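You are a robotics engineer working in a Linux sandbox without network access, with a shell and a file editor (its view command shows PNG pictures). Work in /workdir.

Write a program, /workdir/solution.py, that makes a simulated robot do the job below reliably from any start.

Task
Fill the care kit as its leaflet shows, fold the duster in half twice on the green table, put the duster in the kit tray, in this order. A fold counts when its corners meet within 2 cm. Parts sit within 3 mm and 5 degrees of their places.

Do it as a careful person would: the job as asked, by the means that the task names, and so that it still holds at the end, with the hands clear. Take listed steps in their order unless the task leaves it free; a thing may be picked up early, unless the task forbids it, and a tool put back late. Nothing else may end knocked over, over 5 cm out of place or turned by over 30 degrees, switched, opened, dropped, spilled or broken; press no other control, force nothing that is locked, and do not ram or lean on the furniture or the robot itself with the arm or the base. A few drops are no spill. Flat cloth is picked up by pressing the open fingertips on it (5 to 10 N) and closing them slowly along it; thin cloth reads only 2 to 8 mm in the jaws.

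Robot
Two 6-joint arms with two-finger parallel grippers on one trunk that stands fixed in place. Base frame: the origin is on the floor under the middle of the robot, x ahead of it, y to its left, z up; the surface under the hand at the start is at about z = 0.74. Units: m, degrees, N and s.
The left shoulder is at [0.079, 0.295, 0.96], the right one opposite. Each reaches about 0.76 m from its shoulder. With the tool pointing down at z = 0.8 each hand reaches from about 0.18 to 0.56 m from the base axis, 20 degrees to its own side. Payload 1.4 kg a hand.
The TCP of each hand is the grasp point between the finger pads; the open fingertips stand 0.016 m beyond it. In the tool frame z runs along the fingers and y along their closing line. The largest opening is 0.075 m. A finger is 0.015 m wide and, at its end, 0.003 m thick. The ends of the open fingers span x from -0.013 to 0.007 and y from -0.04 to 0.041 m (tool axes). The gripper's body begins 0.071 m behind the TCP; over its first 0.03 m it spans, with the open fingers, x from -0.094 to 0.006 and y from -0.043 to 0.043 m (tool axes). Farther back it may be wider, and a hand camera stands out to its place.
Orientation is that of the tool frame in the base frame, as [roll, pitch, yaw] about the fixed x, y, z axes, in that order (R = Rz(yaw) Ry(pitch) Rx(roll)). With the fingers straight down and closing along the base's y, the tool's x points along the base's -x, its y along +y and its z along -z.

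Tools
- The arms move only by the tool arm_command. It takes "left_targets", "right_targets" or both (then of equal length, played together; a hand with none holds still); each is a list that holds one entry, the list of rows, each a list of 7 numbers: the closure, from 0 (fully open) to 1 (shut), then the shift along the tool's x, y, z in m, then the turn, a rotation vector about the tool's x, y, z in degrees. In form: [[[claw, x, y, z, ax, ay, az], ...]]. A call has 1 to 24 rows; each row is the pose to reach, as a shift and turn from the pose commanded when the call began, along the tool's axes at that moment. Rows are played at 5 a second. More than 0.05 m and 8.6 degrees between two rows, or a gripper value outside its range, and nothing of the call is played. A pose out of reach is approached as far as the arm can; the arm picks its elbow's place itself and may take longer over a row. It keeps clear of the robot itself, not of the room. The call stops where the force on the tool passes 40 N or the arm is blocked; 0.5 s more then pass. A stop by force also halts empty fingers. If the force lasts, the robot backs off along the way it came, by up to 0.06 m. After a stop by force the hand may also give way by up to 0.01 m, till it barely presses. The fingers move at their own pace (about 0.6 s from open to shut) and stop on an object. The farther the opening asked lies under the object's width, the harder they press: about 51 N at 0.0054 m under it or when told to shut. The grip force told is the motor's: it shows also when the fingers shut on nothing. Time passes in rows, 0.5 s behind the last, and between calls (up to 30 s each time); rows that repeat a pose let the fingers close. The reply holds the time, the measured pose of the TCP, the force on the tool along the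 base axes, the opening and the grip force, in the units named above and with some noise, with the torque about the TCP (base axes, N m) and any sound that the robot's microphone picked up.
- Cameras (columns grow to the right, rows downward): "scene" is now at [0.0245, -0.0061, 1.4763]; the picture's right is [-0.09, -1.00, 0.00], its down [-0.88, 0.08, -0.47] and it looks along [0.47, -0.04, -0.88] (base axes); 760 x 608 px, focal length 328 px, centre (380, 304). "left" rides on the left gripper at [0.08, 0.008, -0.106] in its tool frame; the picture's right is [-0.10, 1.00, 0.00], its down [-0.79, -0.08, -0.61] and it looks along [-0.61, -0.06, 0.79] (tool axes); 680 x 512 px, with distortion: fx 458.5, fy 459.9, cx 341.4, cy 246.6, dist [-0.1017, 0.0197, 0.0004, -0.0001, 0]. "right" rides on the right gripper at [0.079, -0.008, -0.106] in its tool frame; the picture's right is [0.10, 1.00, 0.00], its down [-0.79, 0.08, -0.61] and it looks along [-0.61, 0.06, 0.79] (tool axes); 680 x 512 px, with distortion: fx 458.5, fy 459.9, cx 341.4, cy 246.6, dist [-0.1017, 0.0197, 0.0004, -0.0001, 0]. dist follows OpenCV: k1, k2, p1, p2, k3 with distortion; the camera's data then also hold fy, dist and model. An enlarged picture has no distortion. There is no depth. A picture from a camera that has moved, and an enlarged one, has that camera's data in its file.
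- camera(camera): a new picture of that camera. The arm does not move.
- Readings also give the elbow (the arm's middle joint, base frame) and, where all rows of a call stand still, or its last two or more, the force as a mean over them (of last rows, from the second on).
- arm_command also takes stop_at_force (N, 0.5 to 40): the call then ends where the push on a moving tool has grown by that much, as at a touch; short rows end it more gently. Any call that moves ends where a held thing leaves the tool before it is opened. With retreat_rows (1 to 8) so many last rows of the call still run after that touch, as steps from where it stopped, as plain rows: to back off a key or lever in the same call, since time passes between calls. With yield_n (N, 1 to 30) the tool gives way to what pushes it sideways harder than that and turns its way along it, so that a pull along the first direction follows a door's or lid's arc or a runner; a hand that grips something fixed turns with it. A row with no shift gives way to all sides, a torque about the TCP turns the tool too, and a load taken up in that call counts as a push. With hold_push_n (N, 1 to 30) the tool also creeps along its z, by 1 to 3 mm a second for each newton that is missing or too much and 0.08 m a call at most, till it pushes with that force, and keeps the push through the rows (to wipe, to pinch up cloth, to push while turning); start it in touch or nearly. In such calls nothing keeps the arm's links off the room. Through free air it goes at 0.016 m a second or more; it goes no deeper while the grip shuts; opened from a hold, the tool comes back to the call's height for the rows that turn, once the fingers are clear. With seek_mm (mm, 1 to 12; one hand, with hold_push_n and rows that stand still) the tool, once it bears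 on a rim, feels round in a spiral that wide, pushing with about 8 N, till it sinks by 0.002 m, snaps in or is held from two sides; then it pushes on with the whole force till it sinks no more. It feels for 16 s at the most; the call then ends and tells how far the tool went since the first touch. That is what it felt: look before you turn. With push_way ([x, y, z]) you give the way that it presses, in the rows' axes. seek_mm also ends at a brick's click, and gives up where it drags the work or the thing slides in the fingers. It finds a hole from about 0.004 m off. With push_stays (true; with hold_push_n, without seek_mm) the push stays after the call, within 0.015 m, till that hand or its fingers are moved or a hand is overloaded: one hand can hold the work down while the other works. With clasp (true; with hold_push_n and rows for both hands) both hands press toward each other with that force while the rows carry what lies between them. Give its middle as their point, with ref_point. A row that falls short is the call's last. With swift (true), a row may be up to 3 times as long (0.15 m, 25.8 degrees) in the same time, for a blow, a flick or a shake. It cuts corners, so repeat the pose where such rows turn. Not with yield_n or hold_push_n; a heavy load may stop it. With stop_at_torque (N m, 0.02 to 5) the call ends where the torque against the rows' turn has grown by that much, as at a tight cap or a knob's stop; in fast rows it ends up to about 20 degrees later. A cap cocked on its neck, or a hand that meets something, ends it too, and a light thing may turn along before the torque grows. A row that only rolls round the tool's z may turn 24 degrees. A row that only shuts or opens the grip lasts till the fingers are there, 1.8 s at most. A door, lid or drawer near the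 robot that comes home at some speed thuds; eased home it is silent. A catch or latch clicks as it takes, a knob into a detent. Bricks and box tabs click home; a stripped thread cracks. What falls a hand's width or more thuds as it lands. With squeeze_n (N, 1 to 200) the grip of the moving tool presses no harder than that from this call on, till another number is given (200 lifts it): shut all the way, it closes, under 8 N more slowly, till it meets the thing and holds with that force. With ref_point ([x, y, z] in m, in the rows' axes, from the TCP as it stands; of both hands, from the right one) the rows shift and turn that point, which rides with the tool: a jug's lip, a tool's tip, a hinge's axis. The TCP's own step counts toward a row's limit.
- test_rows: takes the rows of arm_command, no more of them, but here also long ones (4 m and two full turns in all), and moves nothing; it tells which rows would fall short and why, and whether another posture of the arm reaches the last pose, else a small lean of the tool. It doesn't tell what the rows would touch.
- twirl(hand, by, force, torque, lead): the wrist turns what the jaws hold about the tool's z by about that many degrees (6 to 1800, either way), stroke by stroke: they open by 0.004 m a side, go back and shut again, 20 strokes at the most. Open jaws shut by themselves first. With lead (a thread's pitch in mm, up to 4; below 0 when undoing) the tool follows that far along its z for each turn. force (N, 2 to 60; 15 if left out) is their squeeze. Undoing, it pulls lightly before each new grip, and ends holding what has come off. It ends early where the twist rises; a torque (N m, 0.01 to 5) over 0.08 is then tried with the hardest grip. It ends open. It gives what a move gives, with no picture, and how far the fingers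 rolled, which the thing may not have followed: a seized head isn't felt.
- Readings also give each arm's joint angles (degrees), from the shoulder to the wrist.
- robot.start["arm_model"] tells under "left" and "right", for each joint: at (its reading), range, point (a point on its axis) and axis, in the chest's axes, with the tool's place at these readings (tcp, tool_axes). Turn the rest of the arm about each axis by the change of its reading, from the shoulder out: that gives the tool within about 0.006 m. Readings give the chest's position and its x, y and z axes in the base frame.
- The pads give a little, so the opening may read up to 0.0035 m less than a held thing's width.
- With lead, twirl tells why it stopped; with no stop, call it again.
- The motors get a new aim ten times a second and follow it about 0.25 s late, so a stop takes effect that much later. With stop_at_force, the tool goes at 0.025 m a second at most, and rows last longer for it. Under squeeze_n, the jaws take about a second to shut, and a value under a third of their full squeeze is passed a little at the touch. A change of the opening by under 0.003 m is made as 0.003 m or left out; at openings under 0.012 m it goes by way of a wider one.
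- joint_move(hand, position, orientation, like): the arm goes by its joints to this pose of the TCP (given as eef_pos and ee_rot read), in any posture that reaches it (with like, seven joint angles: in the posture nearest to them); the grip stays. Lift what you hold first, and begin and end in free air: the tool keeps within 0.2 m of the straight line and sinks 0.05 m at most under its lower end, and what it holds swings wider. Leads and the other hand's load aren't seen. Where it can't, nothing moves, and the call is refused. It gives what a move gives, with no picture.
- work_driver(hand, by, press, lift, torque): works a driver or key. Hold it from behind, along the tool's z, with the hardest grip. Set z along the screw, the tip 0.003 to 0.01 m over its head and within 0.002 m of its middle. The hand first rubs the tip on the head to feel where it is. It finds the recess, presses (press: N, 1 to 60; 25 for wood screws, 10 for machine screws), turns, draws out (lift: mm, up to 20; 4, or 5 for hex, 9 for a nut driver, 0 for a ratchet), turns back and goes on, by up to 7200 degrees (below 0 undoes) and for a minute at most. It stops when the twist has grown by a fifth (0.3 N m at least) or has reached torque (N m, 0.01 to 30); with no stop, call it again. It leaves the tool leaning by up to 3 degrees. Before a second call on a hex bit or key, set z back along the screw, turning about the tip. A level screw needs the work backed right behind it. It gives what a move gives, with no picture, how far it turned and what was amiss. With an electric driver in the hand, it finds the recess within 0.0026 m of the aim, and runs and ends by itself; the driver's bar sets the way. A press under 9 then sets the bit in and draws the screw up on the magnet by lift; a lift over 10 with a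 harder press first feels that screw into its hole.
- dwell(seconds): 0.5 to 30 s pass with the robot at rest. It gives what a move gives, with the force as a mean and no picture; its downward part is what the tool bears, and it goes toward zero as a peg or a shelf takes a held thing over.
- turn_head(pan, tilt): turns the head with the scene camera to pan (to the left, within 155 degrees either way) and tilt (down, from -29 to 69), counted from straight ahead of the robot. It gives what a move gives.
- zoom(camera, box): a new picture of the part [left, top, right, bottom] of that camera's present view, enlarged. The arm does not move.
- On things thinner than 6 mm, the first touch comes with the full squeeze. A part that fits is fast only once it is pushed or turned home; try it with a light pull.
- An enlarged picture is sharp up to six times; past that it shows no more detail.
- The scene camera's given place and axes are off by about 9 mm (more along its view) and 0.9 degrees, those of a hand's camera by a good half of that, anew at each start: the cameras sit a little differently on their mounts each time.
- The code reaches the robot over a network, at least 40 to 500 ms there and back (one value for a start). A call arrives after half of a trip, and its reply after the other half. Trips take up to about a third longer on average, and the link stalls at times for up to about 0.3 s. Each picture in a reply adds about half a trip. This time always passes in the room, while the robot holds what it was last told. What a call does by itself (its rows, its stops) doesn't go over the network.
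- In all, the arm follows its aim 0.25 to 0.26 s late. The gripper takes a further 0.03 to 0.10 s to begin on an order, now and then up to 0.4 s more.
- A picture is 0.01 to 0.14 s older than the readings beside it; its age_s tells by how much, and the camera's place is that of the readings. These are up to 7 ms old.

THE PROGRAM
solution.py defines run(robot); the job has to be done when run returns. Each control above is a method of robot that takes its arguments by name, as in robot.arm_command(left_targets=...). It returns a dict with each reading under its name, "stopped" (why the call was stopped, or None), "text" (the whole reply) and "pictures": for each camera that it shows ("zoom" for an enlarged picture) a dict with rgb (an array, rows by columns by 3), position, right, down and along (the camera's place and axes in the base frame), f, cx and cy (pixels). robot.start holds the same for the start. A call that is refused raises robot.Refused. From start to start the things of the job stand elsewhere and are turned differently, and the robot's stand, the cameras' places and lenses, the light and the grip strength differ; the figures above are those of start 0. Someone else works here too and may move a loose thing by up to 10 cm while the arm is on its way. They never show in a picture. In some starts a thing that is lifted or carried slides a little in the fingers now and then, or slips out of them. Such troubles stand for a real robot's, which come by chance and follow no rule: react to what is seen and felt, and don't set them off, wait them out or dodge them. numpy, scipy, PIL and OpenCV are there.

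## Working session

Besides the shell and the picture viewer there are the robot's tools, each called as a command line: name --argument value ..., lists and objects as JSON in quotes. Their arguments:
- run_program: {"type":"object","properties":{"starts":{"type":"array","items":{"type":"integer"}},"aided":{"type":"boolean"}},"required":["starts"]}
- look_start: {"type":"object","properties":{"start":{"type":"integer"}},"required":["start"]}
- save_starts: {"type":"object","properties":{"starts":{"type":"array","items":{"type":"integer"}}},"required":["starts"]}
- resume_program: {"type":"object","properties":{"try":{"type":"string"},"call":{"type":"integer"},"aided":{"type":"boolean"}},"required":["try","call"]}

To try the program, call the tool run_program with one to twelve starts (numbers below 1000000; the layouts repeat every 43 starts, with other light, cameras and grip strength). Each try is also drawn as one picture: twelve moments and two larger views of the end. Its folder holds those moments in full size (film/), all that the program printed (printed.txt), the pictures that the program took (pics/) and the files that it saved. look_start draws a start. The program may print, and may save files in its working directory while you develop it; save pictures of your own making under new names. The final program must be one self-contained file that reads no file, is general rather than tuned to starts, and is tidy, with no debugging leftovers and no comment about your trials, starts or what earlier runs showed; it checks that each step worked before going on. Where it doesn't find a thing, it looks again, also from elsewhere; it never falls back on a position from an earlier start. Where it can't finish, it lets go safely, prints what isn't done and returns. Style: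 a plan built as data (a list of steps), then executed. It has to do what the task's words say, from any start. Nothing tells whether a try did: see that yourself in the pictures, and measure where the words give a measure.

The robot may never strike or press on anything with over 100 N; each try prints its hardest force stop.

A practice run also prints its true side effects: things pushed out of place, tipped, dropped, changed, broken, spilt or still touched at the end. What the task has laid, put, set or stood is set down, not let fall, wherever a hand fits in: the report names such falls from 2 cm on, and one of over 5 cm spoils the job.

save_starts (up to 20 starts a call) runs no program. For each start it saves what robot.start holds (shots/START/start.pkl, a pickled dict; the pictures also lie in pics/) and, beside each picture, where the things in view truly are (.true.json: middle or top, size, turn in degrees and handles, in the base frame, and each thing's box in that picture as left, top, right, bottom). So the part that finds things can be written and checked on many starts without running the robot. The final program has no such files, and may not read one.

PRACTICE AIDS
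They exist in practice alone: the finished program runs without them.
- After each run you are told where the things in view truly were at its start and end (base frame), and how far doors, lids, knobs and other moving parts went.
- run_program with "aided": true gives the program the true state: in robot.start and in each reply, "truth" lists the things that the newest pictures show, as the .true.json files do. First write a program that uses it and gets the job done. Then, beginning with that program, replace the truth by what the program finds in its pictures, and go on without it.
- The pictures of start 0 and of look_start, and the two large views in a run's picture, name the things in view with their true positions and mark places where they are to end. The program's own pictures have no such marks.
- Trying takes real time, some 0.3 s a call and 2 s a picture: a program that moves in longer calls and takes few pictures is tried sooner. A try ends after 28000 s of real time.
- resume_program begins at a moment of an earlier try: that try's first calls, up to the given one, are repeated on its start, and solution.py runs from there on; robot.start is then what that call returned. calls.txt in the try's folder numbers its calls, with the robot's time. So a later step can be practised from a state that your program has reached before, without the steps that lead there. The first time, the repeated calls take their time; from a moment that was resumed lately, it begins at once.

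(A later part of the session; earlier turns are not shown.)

```bash
cd /workdir && ls && wc -l src/*.py dev/y*.py dev/devx.py && cat src/a_head.py src/b_geom.py
```

```text
__pycache__
dev
lg.sh
mk.sh
pics
q.sh
runs
shots
solution.py
src
start0
summ.py
v.sh
w.sh
     9 src/a_head.py
   116 src/b_geom.py
   121 src/c_view.py
   152 src/d_things.py
   268 src/e_arm.py
    87 src/g_cell.py
     4 dev/y1.py
   124 dev/ya.py
    69 dev/yb.py
    37 dev/yc.py
    73 dev/yd.py
    57 dev/ye.py
    59 dev/yf.py
    85 dev/yg.py
    20 dev/yh.py
    33 dev/yi.py
    29 dev/yj.py
    40 dev/yk.py
    47 dev/yl.py
    33 dev/ym.py
    52 dev/devx.py
  1515 total
"""Fill the care kit as its leaflet shows, fold the duster twice and lay it in the kit tray."""
import re
from collections import namedtuple

import cv2
import numpy as np
from scipy import ndimage
from scipy.spatial.transform import Rotation

# ---------------------------------------------------------------- geometry

UP = np.array([0.0, 0.0, 1.0])
TABLE_Z = 0.74


def unit(v):
    v = np.asarray(v, float)
    return v / np.maximum(np.linalg.norm(v, axis=-1, keepdims=True), 1e-12)


def norm(v):
    return np.linalg.norm(v, axis=-1)


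def at_height(p, z):
    return np.array([p[0], p[1], z])


def flat(v):
    return at_height(v, 0.0)


def bearing(v):
    return np.degrees(np.arctan2(v[1], v[0]))


def turned(rotvec):
    return cv2.Rodrigues(np.asarray(rotvec, float))[0]


def about_z(degrees):
    return turned(UP * np.radians(degrees))


def rotvec_of(matrix):
    return Rotation.from_matrix(matrix).as_rotvec()


def segment(a, b, n):
    """Points along a straight edge, with their tangents."""
    a, b = np.asarray(a, float), np.asarray(b, float)
    return a + (b - a) * (np.arange(n)[:, None] + 0.5) / n, np.tile(unit(b - a), (n, 1))


def arc(centre, radius, n, start=0.0, end=2 * np.pi, axes=np.eye(3)):
    """Points along a circular edge, with their tangents."""
    a = (start + (np.arange(n) + 0.5) / n * (end - start))[:, None]
    return (centre + radius * (np.cos(a) * axes[0] + np.sin(a) * axes[1]),
            np.cos(a) * axes[1] - np.sin(a) * axes[0])


def joined(edges):
    return np.vstack([e[0] for e in edges]), np.vstack([e[1] for e in edges])


def slopes(function, x, steps):
    """How a function changes along each of the steps, as columns."""
    value = function(x)
    return np.stack([(function(x + step * 1e-3) - value) / 1e-3 for step in steps], 1)


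def solve(residuals, x, mean, spread, scale, rounds=4):
    """Robust Gauss-Newton fit of x under a Gaussian prior, given as deviations or as a covariance.

    Returns x and its covariance.
    """
    root = np.diag(spread) if np.ndim(spread) == 1 else np.linalg.cholesky(spread)
    x, firmness = np.array(x, float), np.eye(len(x))
    for _ in range(rounds):
        r = residuals(x)
        if not len(r):
            break
        jacobian = slopes(residuals, x, root.T)
        weighted = jacobian.T / (scale ** 2 + r ** 2)
        firmness = weighted @ jacobian + np.eye(len(x))
        x -= root @ np.linalg.solve(firmness, weighted @ r + np.linalg.solve(root, x - mean))
    return x, root @ np.linalg.solve(firmness, root.T)


class Pose(namedtuple("Pose", "at axes")):
    """A place and an attitude; the columns of `axes` are the frame's x, y and z."""

    def shifted(self, by):
        return Pose(self.at + by, self.axes)

    def raised_to(self, z):
        return Pose(at_height(self.at, max(z, self.at[2])), self.axes)

    def outward(self, points):
        return self.at + np.asarray(points) @ self.axes.T

    def inward(self, points):
        return (np.asarray(points) - self.at) @ self.axes

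    def turned_about(self, point, turn):
        return Pose(point + turn @ (self.at - point), turn @ self.axes)

    def toward(self, other, share):
        return Pose(self.at + (other.at - self.at) * share,
                    self.axes @ turned(rotvec_of(self.axes.T @ other.axes) * share))

    def gap(self, other):
        """The shift and the rotation vector that lead to the other pose, in this one's axes."""
        return np.r_[self.inward(other.at), rotvec_of(self.axes.T @ other.axes)]


def attitude(heading, lean):
    """The tool pointing down, its tip leaning toward the heading, its closing line level."""
    return about_z(heading) @ turned([0.0, np.radians(180 - lean), 0.0])


def placing(tool_point, at, axes):
    """The pose that brings a point of the tool to a place."""
    return Pose(at - axes @ tool_point, axes)
```

```bash
cd /workdir && cat src/e_arm.py
```

```text
# ---------------------------------------------------------------- the arms

WIDEST = 0.075
WRIST = np.array([-0.044, 0.0, -0.1663])
UPPER_ARM, FOREARM, WRIST_LINK, SHOULDER_OUT = 0.264, 0.2522, 0.074, 0.02
FINGERTIP = np.array([0.003, 0.0, 0.016])
TIP_CORNERS = np.array([[0.005, -0.0392, 0.016], [0.005, 0.0392, 0.016]])
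# A finger's sections from its tip back: z, thickness, and x of its two edges.
FINGER = np.array([[0.016, 0.0035, -0.003, 0.006], [0.011, 0.0045, -0.008, 0.006],
                   [-0.010, 0.0085, -0.022, 0.006], [-0.054, 0.025, -0.052, 0.006], [-0.071, 0.027, -0.066, 0.006]])

# What the readings leave out, and how large each part of it may be.
JOINTS, SAG, BASE_SHIFT, BASE_TURN, LINKS, MOUNT = (slice(a, b) for a, b in
                                                    ((0, 6), (6, 9), (9, 12), (12, 15), (15, 18), (18, 24)))
BIAS_SPREAD = np.r_[0.012, 0.025, 0.025, 0.045, 0.035, 0.035, 0.035, 0.06, 0.1,
                    0.014, 0.01, 0.005, 0.007, 0.014, 0.007, [0.002] * 3, [0.004] * 3, [0.007] * 3]
PLAY = np.diag(np.r_[[0.0006] * 3, [0.002] * 3] ** 2)


def finger_points(opening, side):
    """Points all over one finger, in the tool frame."""
    z = np.r_[np.arange(0.016, -0.02, -0.004), np.arange(-0.02, -0.072, -0.0085)]
    thick, back, front = (np.interp(-z, -FINGER[:, 0], column) for column in FINGER.T[1:])
    return np.vstack([np.c_[back + (front - back) * a, side * (opening / 2 + thick * b), z]
                      for a in np.linspace(0, 1, 6) for b in (0, 1)])


def box_points(low, high, pitch=0.012):
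    return np.stack(np.meshgrid(*(np.linspace(a, b, 2 + int((b - a) / pitch)) for a, b in zip(low, high))), -1).reshape(-1, 3)


class Arm:
    """One arm. Its readings are some degrees off, so it learns their bias from what its camera sees."""

    def __init__(self, name, start):
        self.name, self.side = name, 1 if name == "left" else -1
        self.base = np.array([0.06, 0.3 * self.side, 0.96])
        self.bias, self.doubt = np.zeros(len(BIAS_SPREAD)), np.diag(BIAS_SPREAD ** 2)
        self.opening = WIDEST
        self.update(start)

    def update(self, reply):
        angles = reply[self.name + "_ee_rot"]
        self.reading = Pose(np.array(reply[self.name + "_eef_pos"], float),
                            Rotation.from_euler("xyz", angles, degrees=True).as_matrix())
        self.width, self.squeeze = reply[self.name + "_gripper_width"], reply[self.name + "_grasp_force"]
        self.force = np.array(reply[self.name + "_ft_force"], float)

    def skeleton(self, reading):
        """Shoulder, elbow, the two wrist joints, and the axis that the arm bends about."""
        wrist = reading.outward(WRIST)
        ahead = unit(flat(wrist - self.base))
        across = np.cross(UP, ahead)
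        pitch = wrist - WRIST_LINK * unit(reading.axes[:, 2] - across * (reading.axes[:, 2] @ across))
        shoulder = self.base + SHOULDER_OUT * ahead
        span, line = norm(pitch - shoulder), unit(pitch - shoulder)
        along = (span ** 2 + UPPER_ARM ** 2 - FOREARM ** 2) / (2 * span)
        elbow = shoulder + line * along + np.cross(line, across) * np.sqrt(max(UPPER_ARM ** 2 - along ** 2, 0.0))
        return shoulder, elbow, pitch, wrist, across

    def true(self, reading, bias=None):
        """Where the tool is when it reads so."""
        bias = self.bias if bias is None else bias
        *chain, across = self.skeleton(reading)
        links = unit(np.diff(chain, axis=0))
        axes = UP, across, across, across, np.cross(across, links[2]), reading.axes[:, 2]
        weight = reading.outward([-0.03, 0.0, -0.11])
        turns = bias[JOINTS].copy()
        turns[1:4] += bias[SAG] * ((weight - chain[:3]) @ np.cross(across, UP))
        pose = reading.shifted(bias[LINKS] @ links)
        for point, axis, turn in reversed(list(zip([self.base, *chain, chain[3]], axes, turns))):
            pose = pose.turned_about(point, turned(axis * turn))
        return pose.turned_about(self.base, turned(bias[BASE_TURN])).shifted(bias[BASE_SHIFT])

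    def aim(self, pose):
        """What the tool has to read to be at a pose."""
        reading = pose
        for _ in range(3):
            got = self.true(reading)
            reading = Pose(reading.at + pose.at - got.at, pose.axes @ got.axes.T @ reading.axes)
        return reading

    @property
    def pose(self):
        return self.true(self.reading)

    def leeway(self, pose):
        """How far a pose is inside the arm's limits, a degree of a joint counting as 2 mm. Below 0 it is outside."""
        reading = self.aim(pose)
        shoulder, elbow, pitch, wrist, across = self.skeleton(reading)
        link, forearm, span = unit(wrist - pitch), unit(pitch - elbow), norm(pitch - shoulder)
        bend = np.degrees(np.arctan2(np.cross(forearm, link) @ across, forearm @ link))
        roll = np.degrees(np.arccos(np.clip(reading.axes[:, 0] @ np.cross(across, link), -1, 1)))
        return min(UPPER_ARM + FOREARM - span, span - 0.13, norm(flat(wrist - self.base)) - 0.09,
                   0.002 * (88 - abs(bend - 13.8)), 0.002 * (118 - roll))

    def reaches(self, pose, spare=0.01):
        return self.leeway(pose) > spare

    def drawn_in(self, pose):
        """The pose, moved toward the arm's base as far as its reach requires."""
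        inward = unit(flat(self.base - pose.at))
        nearer = (pose.shifted(inward * way) for way in np.arange(0, 0.2, 0.004))
        return next((p for p in nearer if self.reaches(p)), pose)

    def heading_to(self, point):
        return bearing(point - self.base)

    def camera(self, view, bias):
        """Where the camera was that took a picture at the present reading."""
        tool = self.true(self.reading, bias)
        axes = tool.axes @ turned(bias[MOUNT][3:]) @ self.reading.axes.T @ view.axes
        return Pose(tool.outward(self.reading.inward(view.eye) + bias[MOUNT][:3]), axes)

    def free_of_hand(self, view):
        """1 where the picture shows the room, 0 where it may show the hand itself."""
        free, pose = np.ones(view.size[::-1], np.float32), self.pose
        shapes = [finger_points(self.width, side) for side in (-1, 1)]
        for shape in shapes + [box_points((-0.09, -0.068, -0.085), (0.008, 0.068, -0.062))]:
            hull = cv2.convexHull(np.round(view.project(pose.outward(shape))).astype(np.int32))
            cv2.fillConvexPoly(free, hull, 0.0)
            cv2.polylines(free, [hull], True, 0.0, int(6 * view.pixels_per_mm(pose.at)))
        return free

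    def learn_tips(self, view, pixels):
        """Takes in where the corners of the open fingertips appear in a picture."""
        def residuals(bias):
            corners = self.true(self.reading, bias).outward(TIP_CORNERS)
            return (view.placed(*self.camera(view, bias)).project(corners) - pixels).ravel()

        for scale in (40.0, 8.0):
            bias = solve(residuals, self.bias, self.bias, self.doubt, scale, 8)[0]
        self.bias, self.doubt = solve(residuals, bias, self.bias, self.doubt, 1.5)

    def learn(self, view, fit):
        """Takes in a picture of known things and returns it in its true place, or None if they don't match.

        `fit` gets the picture where it should be and the covariance of that; it returns a nudge and its covariance.
        """
        expected = self.camera(view, self.bias)
        slope = slopes(lambda bias: expected.gap(self.camera(view, bias)), self.bias, np.eye(len(self.bias)) * 0.01) / 0.01
        prior = slope @ self.doubt @ slope.T + PLAY
        view = view.placed(*expected)
        found = fit(view, prior)
        if found is None or found[0] @ np.linalg.solve(prior, found[0]) > 60:
            return None
        gain = self.doubt @ slope.T @ np.linalg.inv(prior)
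        self.bias = self.bias + gain @ found[0]
        self.doubt = self.doubt - gain @ (prior - found[1]) @ gain.T
        return view.nudged(found[0])


# ---------------------------------------------------------------- moving and looking

ROWS_A_CALL = 24
TRAVEL_Z = 0.88


def row_count(start, end, step, degrees):
    gap = start.gap(end)
    return int(max(norm(gap[:3]) / step, np.degrees(norm(gap[3:])) / degrees)) + 1


class Trouble(Exception):
    """Something that the job needs has not worked."""


class Body:
    """The robot's controls, in true poses."""

    def __init__(self, robot):
        self.robot = robot
        self.left, self.right = self.arms = Arm("left", robot.start), Arm("right", robot.start)
        self.stopped = None

    def call(self, control, **arguments):
        reply = getattr(self.robot, control)(**arguments)
        for arm in self.arms:
            arm.update(reply)
        self.stopped = reply["stopped"]
        return reply["text"]

    def picture(self, camera, box=None):
        if box is None:
            return self.robot.camera(camera=camera)["pictures"][camera]
        return self.robot.zoom(camera=camera, box=[int(v) for v in box])["pictures"]["zoom"]

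    def play(self, rows, limp=False, **options):
        """Plays, for each arm, rows of (reading, opening). Returns whether they ran to their end.

        A limp load may seem to leave the jaws while it shifts in them; then the rows go on.
        """
        while any(rows.values()):
            limits = (0.1, 18) if options.get("swift") else (0.045, 8)
            lead_in = max(row_count(arm.reading, steps[0][0], *limits) for arm, steps in rows.items())
            targets = {}
            for arm, steps in rows.items():
                steps[:1] = [(arm.reading.toward(steps[0][0], (i + 1) / lead_in), steps[0][1]) for i in range(lead_in)]
                gaps = [(arm.reading.gap(reading), opening) for reading, opening in steps[:ROWS_A_CALL]]
                targets[arm.name + "_targets"] = [[[float(1 - opening / WIDEST), *gap[:3].tolist(), *np.degrees(gap[3:]).tolist()]
                                                   for gap, opening in gaps]]
            last = re.search(r"stopped in row (\d+)", self.call("arm_command", **targets, **options))
            played = max(int(last[1]), 1) if last else ROWS_A_CALL
            for arm, steps in rows.items():
                arm.opening = steps[:played][-1][1]
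                del steps[:played]
            if self.stopped and not (limp and "left the tool" in self.stopped):
                return False
        return True

    def rows_through(self, paths, step, degrees=6.5, before=None):
        """Rows that take each arm through its poses in straight lines, the arms in step with each other."""
        rows = before or {arm: [] for arm in paths}
        for poses in zip(*paths.values()):
            legs = {arm: (rows[arm][-1][0] if rows[arm] else arm.reading, arm.aim(pose)) for arm, pose in zip(paths, poses)}
            count = max(row_count(a, b, step, degrees) for a, b in legs.values())
            for arm, (a, b) in legs.items():
                rows[arm] += [(a.toward(b, (i + 1) / count), arm.opening) for i in range(count)]
        return rows

    def move(self, paths, step=0.03, **options):
        return self.play(self.rows_through(paths, step), **options)

    def settle(self, poses, within=0.001, tries=3):
        """Corrects what the soft joints have left of a move."""
        for _ in range(tries):
            gaps = {arm: arm.pose.gap(pose) for arm, pose in poses.items()}
            off = {arm: [poses[arm]] for arm, gap in gaps.items() if norm(gap[:3]) + 0.06 * norm(gap[3:]) > within}
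            if not off or not self.move(off, step=0.01):
                return

    def grip(self, arms, opening, rows=1, **options):
        steps = {arm: [(arm.reading, w) for w in np.linspace(arm.opening, opening, rows + 1)[1:]] for arm in arms}
        return self.play(steps, **options)

    def travel(self, arm, pose, height=TRAVEL_Z):
        """Goes up, over everything on the table, and down to a pose. The wrist never rolls round by its back."""
        start, end = arm.pose.raised_to(height), pose.raised_to(height)
        ring = min(0.25, *(norm(flat(p.at - arm.base)) for p in (start, end)))
        swings = [arm.heading_to(p.at) for p in (start, end)]
        rolls = [(bearing(np.cross(p.axes[:, 1], UP)) - swing + 180) % 360 - 180 for p, swing in zip((start, end), swings)]
        upright = [Pose(p.at, about_z(-swing - roll) @ p.axes) for p, swing, roll in zip((start, end), swings, rolls)]
        path = []
        for share in np.linspace(0, 1, 5):
            at, axes = upright[0].toward(upright[1], share)
            at = at + unit(flat(at - arm.base)) * max(0.0, ring - norm(flat(at - arm.base)))
            path.append(arm.drawn_in(Pose(at, about_z(arm.heading_to(at) + np.interp(share, (0, 1), rolls)) @ axes)))
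        rows = self.rows_through({arm: path[:1] * 2}, 0.04)
        rows = self.rows_through({arm: path[1:] + path[-1:]}, 0.08, 15, rows)
        if not self.play(self.rows_through({arm: [pose]}, 0.03, before=rows), swift=True):
            raise Trouble(f"the {arm.name} arm was stopped on its way: {self.stopped}")

    def park(self, arm):
        """Takes an arm aside, out of the head's view of the table."""
        pose = Pose(arm.base + (0.07, 0.26 * arm.side, 0.02), attitude(75 * arm.side, 0))
        if norm(arm.pose.at - pose.at) > 0.05:
            self.travel(arm, pose)


def leaning(arm, tool_point, at, turn=0.0, least=0, most=56):
    """The least leaning pose within reach that brings a point of the tool to a place, or None."""
    for lean in range(least, most + 1, 2):
        pose = placing(tool_point, at, attitude(arm.heading_to(at) + turn, lean))
        if arm.reaches(pose):
            return pose
    return None
```

```bash
cd /workdir && cat src/c_view.py src/d_things.py src/g_cell.py
```

```text
# ---------------------------------------------------------------- pictures

class View:
    """A picture and its camera. The columns of `axes` are right, down and along.

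    `tones` holds log brightness and the log ratios of red and of blue to green, less the colour cast.
    """

    def __init__(self, picture, cast=(0.0, 0.0)):
        self.rgb = np.asarray(picture["rgb"], np.float32)
        self.eye = np.array(picture["position"], float)
        self.axes = Rotation.from_matrix(np.array([picture[k] for k in ("right", "down", "along")]).T).as_matrix()
        self.focal = np.array([picture["f"], picture.get("fy", picture["f"])])
        self.centre = np.array([picture["cx"], picture["cy"]]) - 0.5
        self.lens = np.array(picture.get("dist", (0.0, 0.0)), float)[:2]
        self.size = np.array(self.rgb.shape[1::-1])
        self.smooth = cv2.GaussianBlur(self.rgb, (0, 0), 0.9)
        red, green, blue = np.log(cv2.GaussianBlur(self.rgb, (0, 0), 1.2) + 8).transpose(2, 0, 1)
        self.tones = np.dstack([green, red - green - cast[0], blue - green - cast[1]]).astype(np.float32)

    def placed(self, eye, axes):
        view = object.__new__(View)
        view.__dict__.update(self.__dict__, eye=eye, axes=axes)
        return view

    def nudged(self, x):
        """The same picture, its camera shifted and turned along its own axes."""
        return self.placed(self.eye + self.axes @ x[:3], self.axes @ turned(x[3:6]))

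    def bend(self, n):
        r2 = np.minimum((n * n).sum(-1, keepdims=True), 2.0)
        return 1 + self.lens[0] * r2 + self.lens[1] * r2 * r2

    def project(self, points):
        v = (np.asarray(points) - self.eye) @ self.axes
        n = v[..., :2] / np.maximum(v[..., 2:], 1e-3)
        return n * self.bend(n) * self.focal + self.centre

    def ray(self, pixels):
        n = seen = (np.asarray(pixels, float) - self.centre) / self.focal
        for _ in range(6):
            n = seen / self.bend(n)
        return np.concatenate([n, np.ones_like(n[..., :1])], -1) @ self.axes.T

    def on_plane(self, pixels, z):
        ray = self.ray(pixels)
        return self.eye + ray * (z - self.eye[2]) / np.minimum(ray[..., 2:], -1e-3)

    def shows(self, pixels, margin=2):
        return ((pixels >= margin) & (pixels < self.size - 1 - margin)).all(-1)

    def pixels_per_mm(self, point):
        return self.focal[0] * 1e-3 / ((point - self.eye) @ self.axes[:, 2])

    def normals(self, points, tangents):
        """Where edge points appear, and the direction across the edge there."""
        pixels = self.project(points)
        along = unit(self.project(points + tangents * 1e-4) - pixels)
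        return pixels, np.stack([-along[:, 1], along[:, 0]], 1)


def sample(image, pixels):
    """The image's values at a two-dimensional array of pixels."""
    pixels = np.clip(pixels, -1, 4000).astype(np.float32)
    parts = [cv2.remap(image, pixels[i:i + 30000], None, cv2.INTER_LINEAR, borderMode=cv2.BORDER_REPLICATE)
             for i in range(0, len(pixels), 30000)]
    return np.concatenate(parts).reshape(*pixels.shape[:2], -1)


def largest_patch(mask):
    count, labels, stats, _ = cv2.connectedComponentsWithStats(mask.astype(np.uint8))
    return labels == 1 + stats[1:, cv2.CC_STAT_AREA].argmax() if count > 1 else np.zeros(mask.shape, bool)


def border(mask):
    """The pixels round a mask's largest patch, in order."""
    contours = cv2.findContours(mask.astype(np.uint8), cv2.RETR_EXTERNAL, cv2.CHAIN_APPROX_NONE)[0]
    return max(contours, key=cv2.contourArea)[:, 0].astype(float) if contours else np.zeros((0, 2))


Edges = namedtuple("Edges", "index pixels normals")


def find_edges(view, points, tangents, reach, image=None, free=None):
    """For each point of a model edge, the strongest edge in the picture within `reach` pixels across it."""
    image = view.smooth if image is None else image
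    pixels, normals = view.normals(points, tangents)
    offsets = np.arange(-reach - 0.5, reach + 0.6, 0.5)
    profile = sample(image, pixels[:, None] + normals[:, None] * offsets[:, None])
    slope = norm(profile[:, 2:] - profile[:, :-2])
    peak = np.clip(slope.argmax(1), 1, slope.shape[1] - 2)
    before, top, after = (slope[np.arange(len(peak)), peak + k] for k in (-1, 0, 1))
    offset = offsets[peak + 1] + 0.25 * (before - after) / np.minimum(before - 2 * top + after, -1e-6)
    good = (top >= before) & (top >= after) & (top > 1.5) & view.shows(pixels, reach + 1)
    if free is not None:
        good &= sample(free, pixels[:, None])[:, 0, 0] > 0.5
    return Edges(np.flatnonzero(good), (pixels + normals * offset[:, None])[good], normals[good])


def misfit(view, points, edges):
    """How many pixels the model's points lie off the edges found for them."""
    return ((view.project(points[edges.index]) - edges.pixels) * edges.normals).sum(1)


def best_shift(view, points, tangents, reach, image=None, free=None):
    """The shift in pixels that lays a model's edges best on the picture's."""
    image = view.smooth if image is None else image
    pixels, normals = view.normals(points, tangents)
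    step = max(1.5, reach / 25)
    image = cv2.GaussianBlur(image, (0, 0), step / 1.5)
    steps = np.arange(-reach, reach + 0.1, step)
    shifts = np.stack(np.meshgrid(steps, steps), -1).reshape(-1, 1, 2)
    at = pixels + shifts
    across = norm(sample(image, at + normals * step) - sample(image, at - normals * step))
    along = norm(sample(image, at + normals[:, ::-1] * (step, -step)) - sample(image, at - normals[:, ::-1] * (step, -step)))
    worth = (across - along) / (across + along + 12) * view.shows(at)
    if free is not None:
        worth *= sample(free, at)[..., 0]
    return shifts[worth.sum(1).argmax(), 0]


# ---------------------------------------------------------------- table and duster

TABLE_SIZE = np.array([0.616, 0.897])
TABLE_TONE = np.array([-0.12, -0.12])
DUSTER_SIDE = 0.323
DUSTER_Z = TABLE_Z + 0.001


def colour_cast(view):
    """The camera's colour cast, judged by the green table top."""
    pixels = np.stack(np.meshgrid(*(np.arange(0, n, 4) for n in view.size)), -1)
    level, red, blue = view.tones[::4, ::4].transpose(2, 0, 1)
    spot = view.on_plane(pixels, TABLE_Z)
    table = ((np.abs(spot[..., 0] - 0.53) < 0.3) & (np.abs(spot[..., 1]) < 0.55) & (level > 4.2)
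             & (np.abs(red + blue + 0.26) < 0.09) & (np.abs(red - blue - 0.03) < 0.25))
    if table.sum() < 50:
        return np.zeros(2)
    return np.array([np.median(red[table]), np.median(blue[table])]) - TABLE_TONE


def greenness(view):
    """About 1 on the green table, lit or in shadow, and 0 on everything else."""
    red, blue = view.tones[..., 1], view.tones[..., 2]
    return np.clip((-red - blue - 0.09) / 0.1, 0, 1) * np.clip((0.22 - red + blue) / 0.1, 0, 1)


def yellowness(view):
    """About 1 on the yellow duster and 0 on the table, the tray and the robot."""
    red, blue = view.tones[..., 1], view.tones[..., 2]
    return np.clip((-blue - 0.27) / 0.14, 0, 1) * np.clip((-red - blue - 0.27) / 0.1, 0, 1)


def table_corners(place):
    signs = np.array([[-1, 1], [-1, -1], [1, -1], [1, 1]])
    corners = np.c_[signs * TABLE_SIZE / 2, np.zeros(4)] @ about_z(np.degrees(place[2])).T
    return corners + (place[0], place[1], TABLE_Z)


def table_edges(place, near_side=True):
    c = table_corners(place)
    return joined([segment(c[i], c[(i + 1) % 4], 80) for i in range(0 if near_side else 1, 4)])


def find_table(view):
    """The table's middle and turn, roughly, or None."""
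    cell, best = 0.005, (0.25, None)
    inner, outer = (np.round((TABLE_SIZE + grown) / cell / 2).astype(int) * 2 for grown in (0.0, 0.06))
    band = np.pad(np.pad(np.zeros(inner - 12), 6, constant_values=1), 6, constant_values=-1).astype(np.float32)
    grid = np.stack(np.meshgrid(np.arange(-0.1, 1.3, cell), np.arange(-0.9, 0.9, cell), [TABLE_Z], indexing="ij"), -1)[:, :, 0]
    for turn in range(-20, 21, 2):
        spots = grid @ about_z(turn).T
        score = cv2.matchTemplate(sample(greenness(view), view.project(spots))[..., 0], band, cv2.TM_CCORR)
        score /= (band > 0).sum()
        if score.max() > best[0]:
            row, column = np.array(np.unravel_index(score.argmax(), score.shape)) + outer // 2
            best = score.max(), np.r_[spots[row, column, :2], np.radians(turn)]
    return best[1]


def fit_table(wide, close, place):
    """Lays the table's rim on its pictures. Returns the table's place and the scene camera's mounting error.

    The robot's stand may hide the near side, so that side counts only at the end, and only where it agrees.
    """
    mean = np.r_[np.zeros(6), place]
    sigma = np.r_[0.005, 0.005, 0.009, [0.009] * 3, 0.1, 0.1, 0.1]
    x, green = mean, {id(view): greenness(view) for view in [wide] + close}
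    for views, reach, near_side in (([wide], 9, False), ([wide], 4, False), (close, 6, False), (close, 3, False),
                                    (close, 5, True), (close, 3, True)):
        points, tangents = table_edges(x[6:], near_side)
        seen = []
        for view in views:
            edges = find_edges(view.nudged(x), points, tangents, reach, green[id(view)] * 100)
            sides = edges.pixels[:, None] + edges.normals[:, None] * np.array([-7, -4, 4, 7])[:, None]
            across = sample(green[id(view)], sides)[..., 0] if len(sides) else np.zeros((0, 4))
            clean = (across[:, :2].min(1) > 0.7) & (across[:, 2:].max(1) < 0.4)
            seen.append((view, Edges(*(part[clean] for part in edges))))

        def residuals(x):
            points = table_edges(x[6:], near_side)[0]
            return np.concatenate([misfit(view.nudged(x), points, edges) for view, edges in seen])

        x = solve(residuals, x, mean, sigma, reach / 3)[0]
    return x[6:], x[:6], int((np.abs(residuals(x)) < 1).sum())


def duster_rim(view, z=DUSTER_Z):
    """The duster's outline on the table, anticlockwise with a point every 4 mm, or None."""
    mask = cv2.morphologyEx((yellowness(view) > 0.5).astype(np.uint8), cv2.MORPH_OPEN, np.ones((3, 3)))
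    pixels = border(mask)
    if len(pixels) < 100:
        return None
    points = ndimage.gaussian_filter1d(view.on_plane(pixels, z), 2, axis=0, mode="wrap")
    way = np.r_[0, np.cumsum(norm(np.diff(points, axis=0)))]
    points = np.stack([np.interp(np.arange(0, way[-1], 0.004), way, c) for c in points.T], 1)
    tangents = unit(np.roll(points, -1, 0) - np.roll(points, 1, 0))
    edges = find_edges(view, points, tangents, 3)
    points[edges.index] = view.on_plane(edges.pixels, z)
    return points, tangents



def duster_corners(rim):
    """The four corners on an outline: near left, near right, far right, far left."""
    points = rim[0]
    turn = (cv2.minAreaRect((points[:, :2] * 1000).astype(np.float32))[2] + 45) % 90 - 45
    corners = []
    for way in (135, 225, 315, 45):
        tip = (points @ about_z(turn + way)[:, 0]).argmax()
        sides = [points[(tip + sign * np.arange(2, 7)) % len(points), :2] for sign in (-1, 1)]
        normals = np.array([np.linalg.svd(side - side.mean(0))[2][1] for side in sides])
        offsets = [normal @ (side.mean(0) - points[tip, :2]) for normal, side in zip(normals, sides)]
        step = np.linalg.lstsq(normals, offsets, rcond=0.3)[0]
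        corners.append(points[tip] + np.r_[step, 0.0] * (norm(step) < 0.006))
    return np.array(corners)


def fingertip_pixels(view, expected):
    """Where the two dark fingertips end in a picture that has the duster behind them, or None."""
    level, tips = view.smooth.max(2), []
    for column, row in expected.astype(int):
        left, top = max(column - 110, 0), max(row - 110, 0)
        window = level[top:row + 130, left:column + 110]
        dark, light = np.percentile(window, 3), np.median(window[:40])
        rows, columns = np.nonzero(largest_patch(window < (2 * dark + light) / 3))
        if light < 1.7 * dark or len(rows) < 500 or rows.min() < 5:
            return None
        tips.append([left + columns[rows <= rows.min() + 4].mean(), top + rows.min() - 1.0])
    return np.array(tips)


def contrast(view):
    """The picture as colour more than brightness, so that shadows count for little."""
    return view.tones * np.float32([25, 150, 150])


def fit_edges(view, prior, edges, free, least=40):
    """The nudge that lays known edges on a picture and its covariance, or None if too few of them match."""
    colours = contrast(view)
    wander = view.focal[0] * np.sqrt(np.trace(prior[3:, 3:]) + np.trace(prior[:3, :3]) / 0.3 ** 2)
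    x = np.zeros(6)
    if wander > 15:
        shift = best_shift(view, *edges, min(3 * wander, 90), colours, free)
        x[3:5] = shift[::-1] * (1, -1) / view.focal
    for reach in [r for r in (20, 13, 9) if r < 2 * wander] + [6, 4, 3]:
        found = find_edges(view.nudged(x), *edges, reach, colours if reach > 4 else None, free)
        x, spread = solve(lambda x: misfit(view.nudged(x), edges[0], found), x, np.zeros(6), prior, reach / 3)
    matching = (np.abs(misfit(view.nudged(x), edges[0], found)) < 1.2).sum()
    if matching < max(least, 0.6 * len(found.index)):
        return None
    return x, np.linalg.inv((np.linalg.inv(spread) + 7 * np.linalg.inv(prior)) / 8)


# ---------------------------------------------------------------- the workplace

HEAD_TILT = 54
# Where each hand looks at the duster from: ahead and outward of its middle, height, turn and lean.
SIGHTS = ((-0.10, 0.04, 0.97, 0, 0), (-0.03, 0.0, 0.93, 35, 10), (-0.14, 0.10, 0.89, 0, 28), (0.03, 0.10, 0.90, -30, 20),
          (0.08, 0.03, 0.88, 0, 30), (-0.06, -0.10, 0.88, 0, 14), (-0.10, 0.02, 0.88, -35, 4))


class Cell(Body):
    """The robot with what it knows of its table."""

    def __init__(self, robot):
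        super().__init__(robot)
        self.head = self.table = self.rim = None
        self.mount, self.casts = np.zeros(6), {}

    def from_head(self, at=None, half_width=0.28):
        """A picture from the head, whole or enlarged about a point."""
        box = None
        if at is not None:
            half = np.array([1.0, 0.8]) * half_width * 1000 * self.head.pixels_per_mm(at)
            middle = np.clip(self.head.project(at), half, self.head.size - half)
            box = np.r_[middle - half, middle + half]
        return View(self.picture("scene", box), self.casts["scene"]).nudged(self.mount)

    def from_hand(self, arm, box=None):
        """A picture from a hand, in the place that its readings give."""
        return View(self.picture(arm.name, box), self.casts.get(arm.name, (0.0, 0.0)))

    def survey_table(self):
        for arm in self.arms:
            self.park(arm)
        for pan, tilt in ((0, HEAD_TILT), (0, HEAD_TILT + 8), (10, HEAD_TILT), (-10, HEAD_TILT)):
            self.call("turn_head", pan=pan, tilt=tilt)
            picture = self.picture("scene")
            self.casts["scene"] = colour_cast(View(picture))
            self.head, self.mount = View(picture, self.casts["scene"]), np.zeros(6)
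            place = find_table(self.head)
            if place is None:
                continue
            close = [self.from_head(at_height(place, TABLE_Z) + (x, y, 0)) for x in (-0.16, 0.16) for y in (0.25, -0.25)]
            self.table, self.mount, matching = fit_table(self.head, close, place)
            if matching > 120:
                self.head = self.head.nudged(self.mount)
                return
        raise Trouble("the green table was not found")

    def survey_duster(self):
        rim = duster_rim(self.from_head())
        if rim is None:
            raise Trouble("the duster was not found")
        self.rim = duster_rim(self.from_head(rim[0].mean(0), 0.27))

    def landmarks(self):
        points, tangents = table_edges(self.table)
        open_side = (points[:, 0] < self.table[0]) | (points[:, 1] > self.table[1] + 0.2)
        return joined([self.rim, (points[open_side], tangents[open_side])])

    def sight(self, arm):
        """A picture from a hand, from which its arm learns where it truly is. None if nothing known is in it."""
        return arm.learn(self.from_hand(arm),
                         lambda view, prior: fit_edges(view, prior, self.landmarks(), arm.free_of_hand(view)))

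    def find_fingertips(self, arm):
        middle = self.rim[0].mean(0)
        for height, back in ((0.88, 0.08), (0.91, 0.1), (0.86, 0.04)):
            self.travel(arm, leaning(arm, np.zeros(3), at_height(middle - back * unit(flat(middle - arm.base)), height)))
            view = self.from_hand(arm, (150, 66, 530, 352))
            pixels = fingertip_pixels(view, view.project(arm.reading.outward(TIP_CORNERS)))
            if pixels is not None:
                return arm.learn_tips(view, pixels)
        raise Trouble(f"the {arm.name} fingertips could not be made out")

    def calibrate(self, arm):
        self.grip([arm], WIDEST)
        self.find_fingertips(arm)
        middle, seen = flat(self.rim[0].mean(0)), 0
        for ahead, outward, height, turn, lean in SIGHTS:
            pose = leaning(arm, np.zeros(3), middle + (ahead, outward * arm.side, height), turn * arm.side, lean)
            if pose is not None:
                self.travel(arm, pose)
                seen += self.sight(arm) is not None
        self.park(arm)
        if seen < 4:
            raise Trouble(f"the {arm.name} hand's camera did not recognise the table")
```

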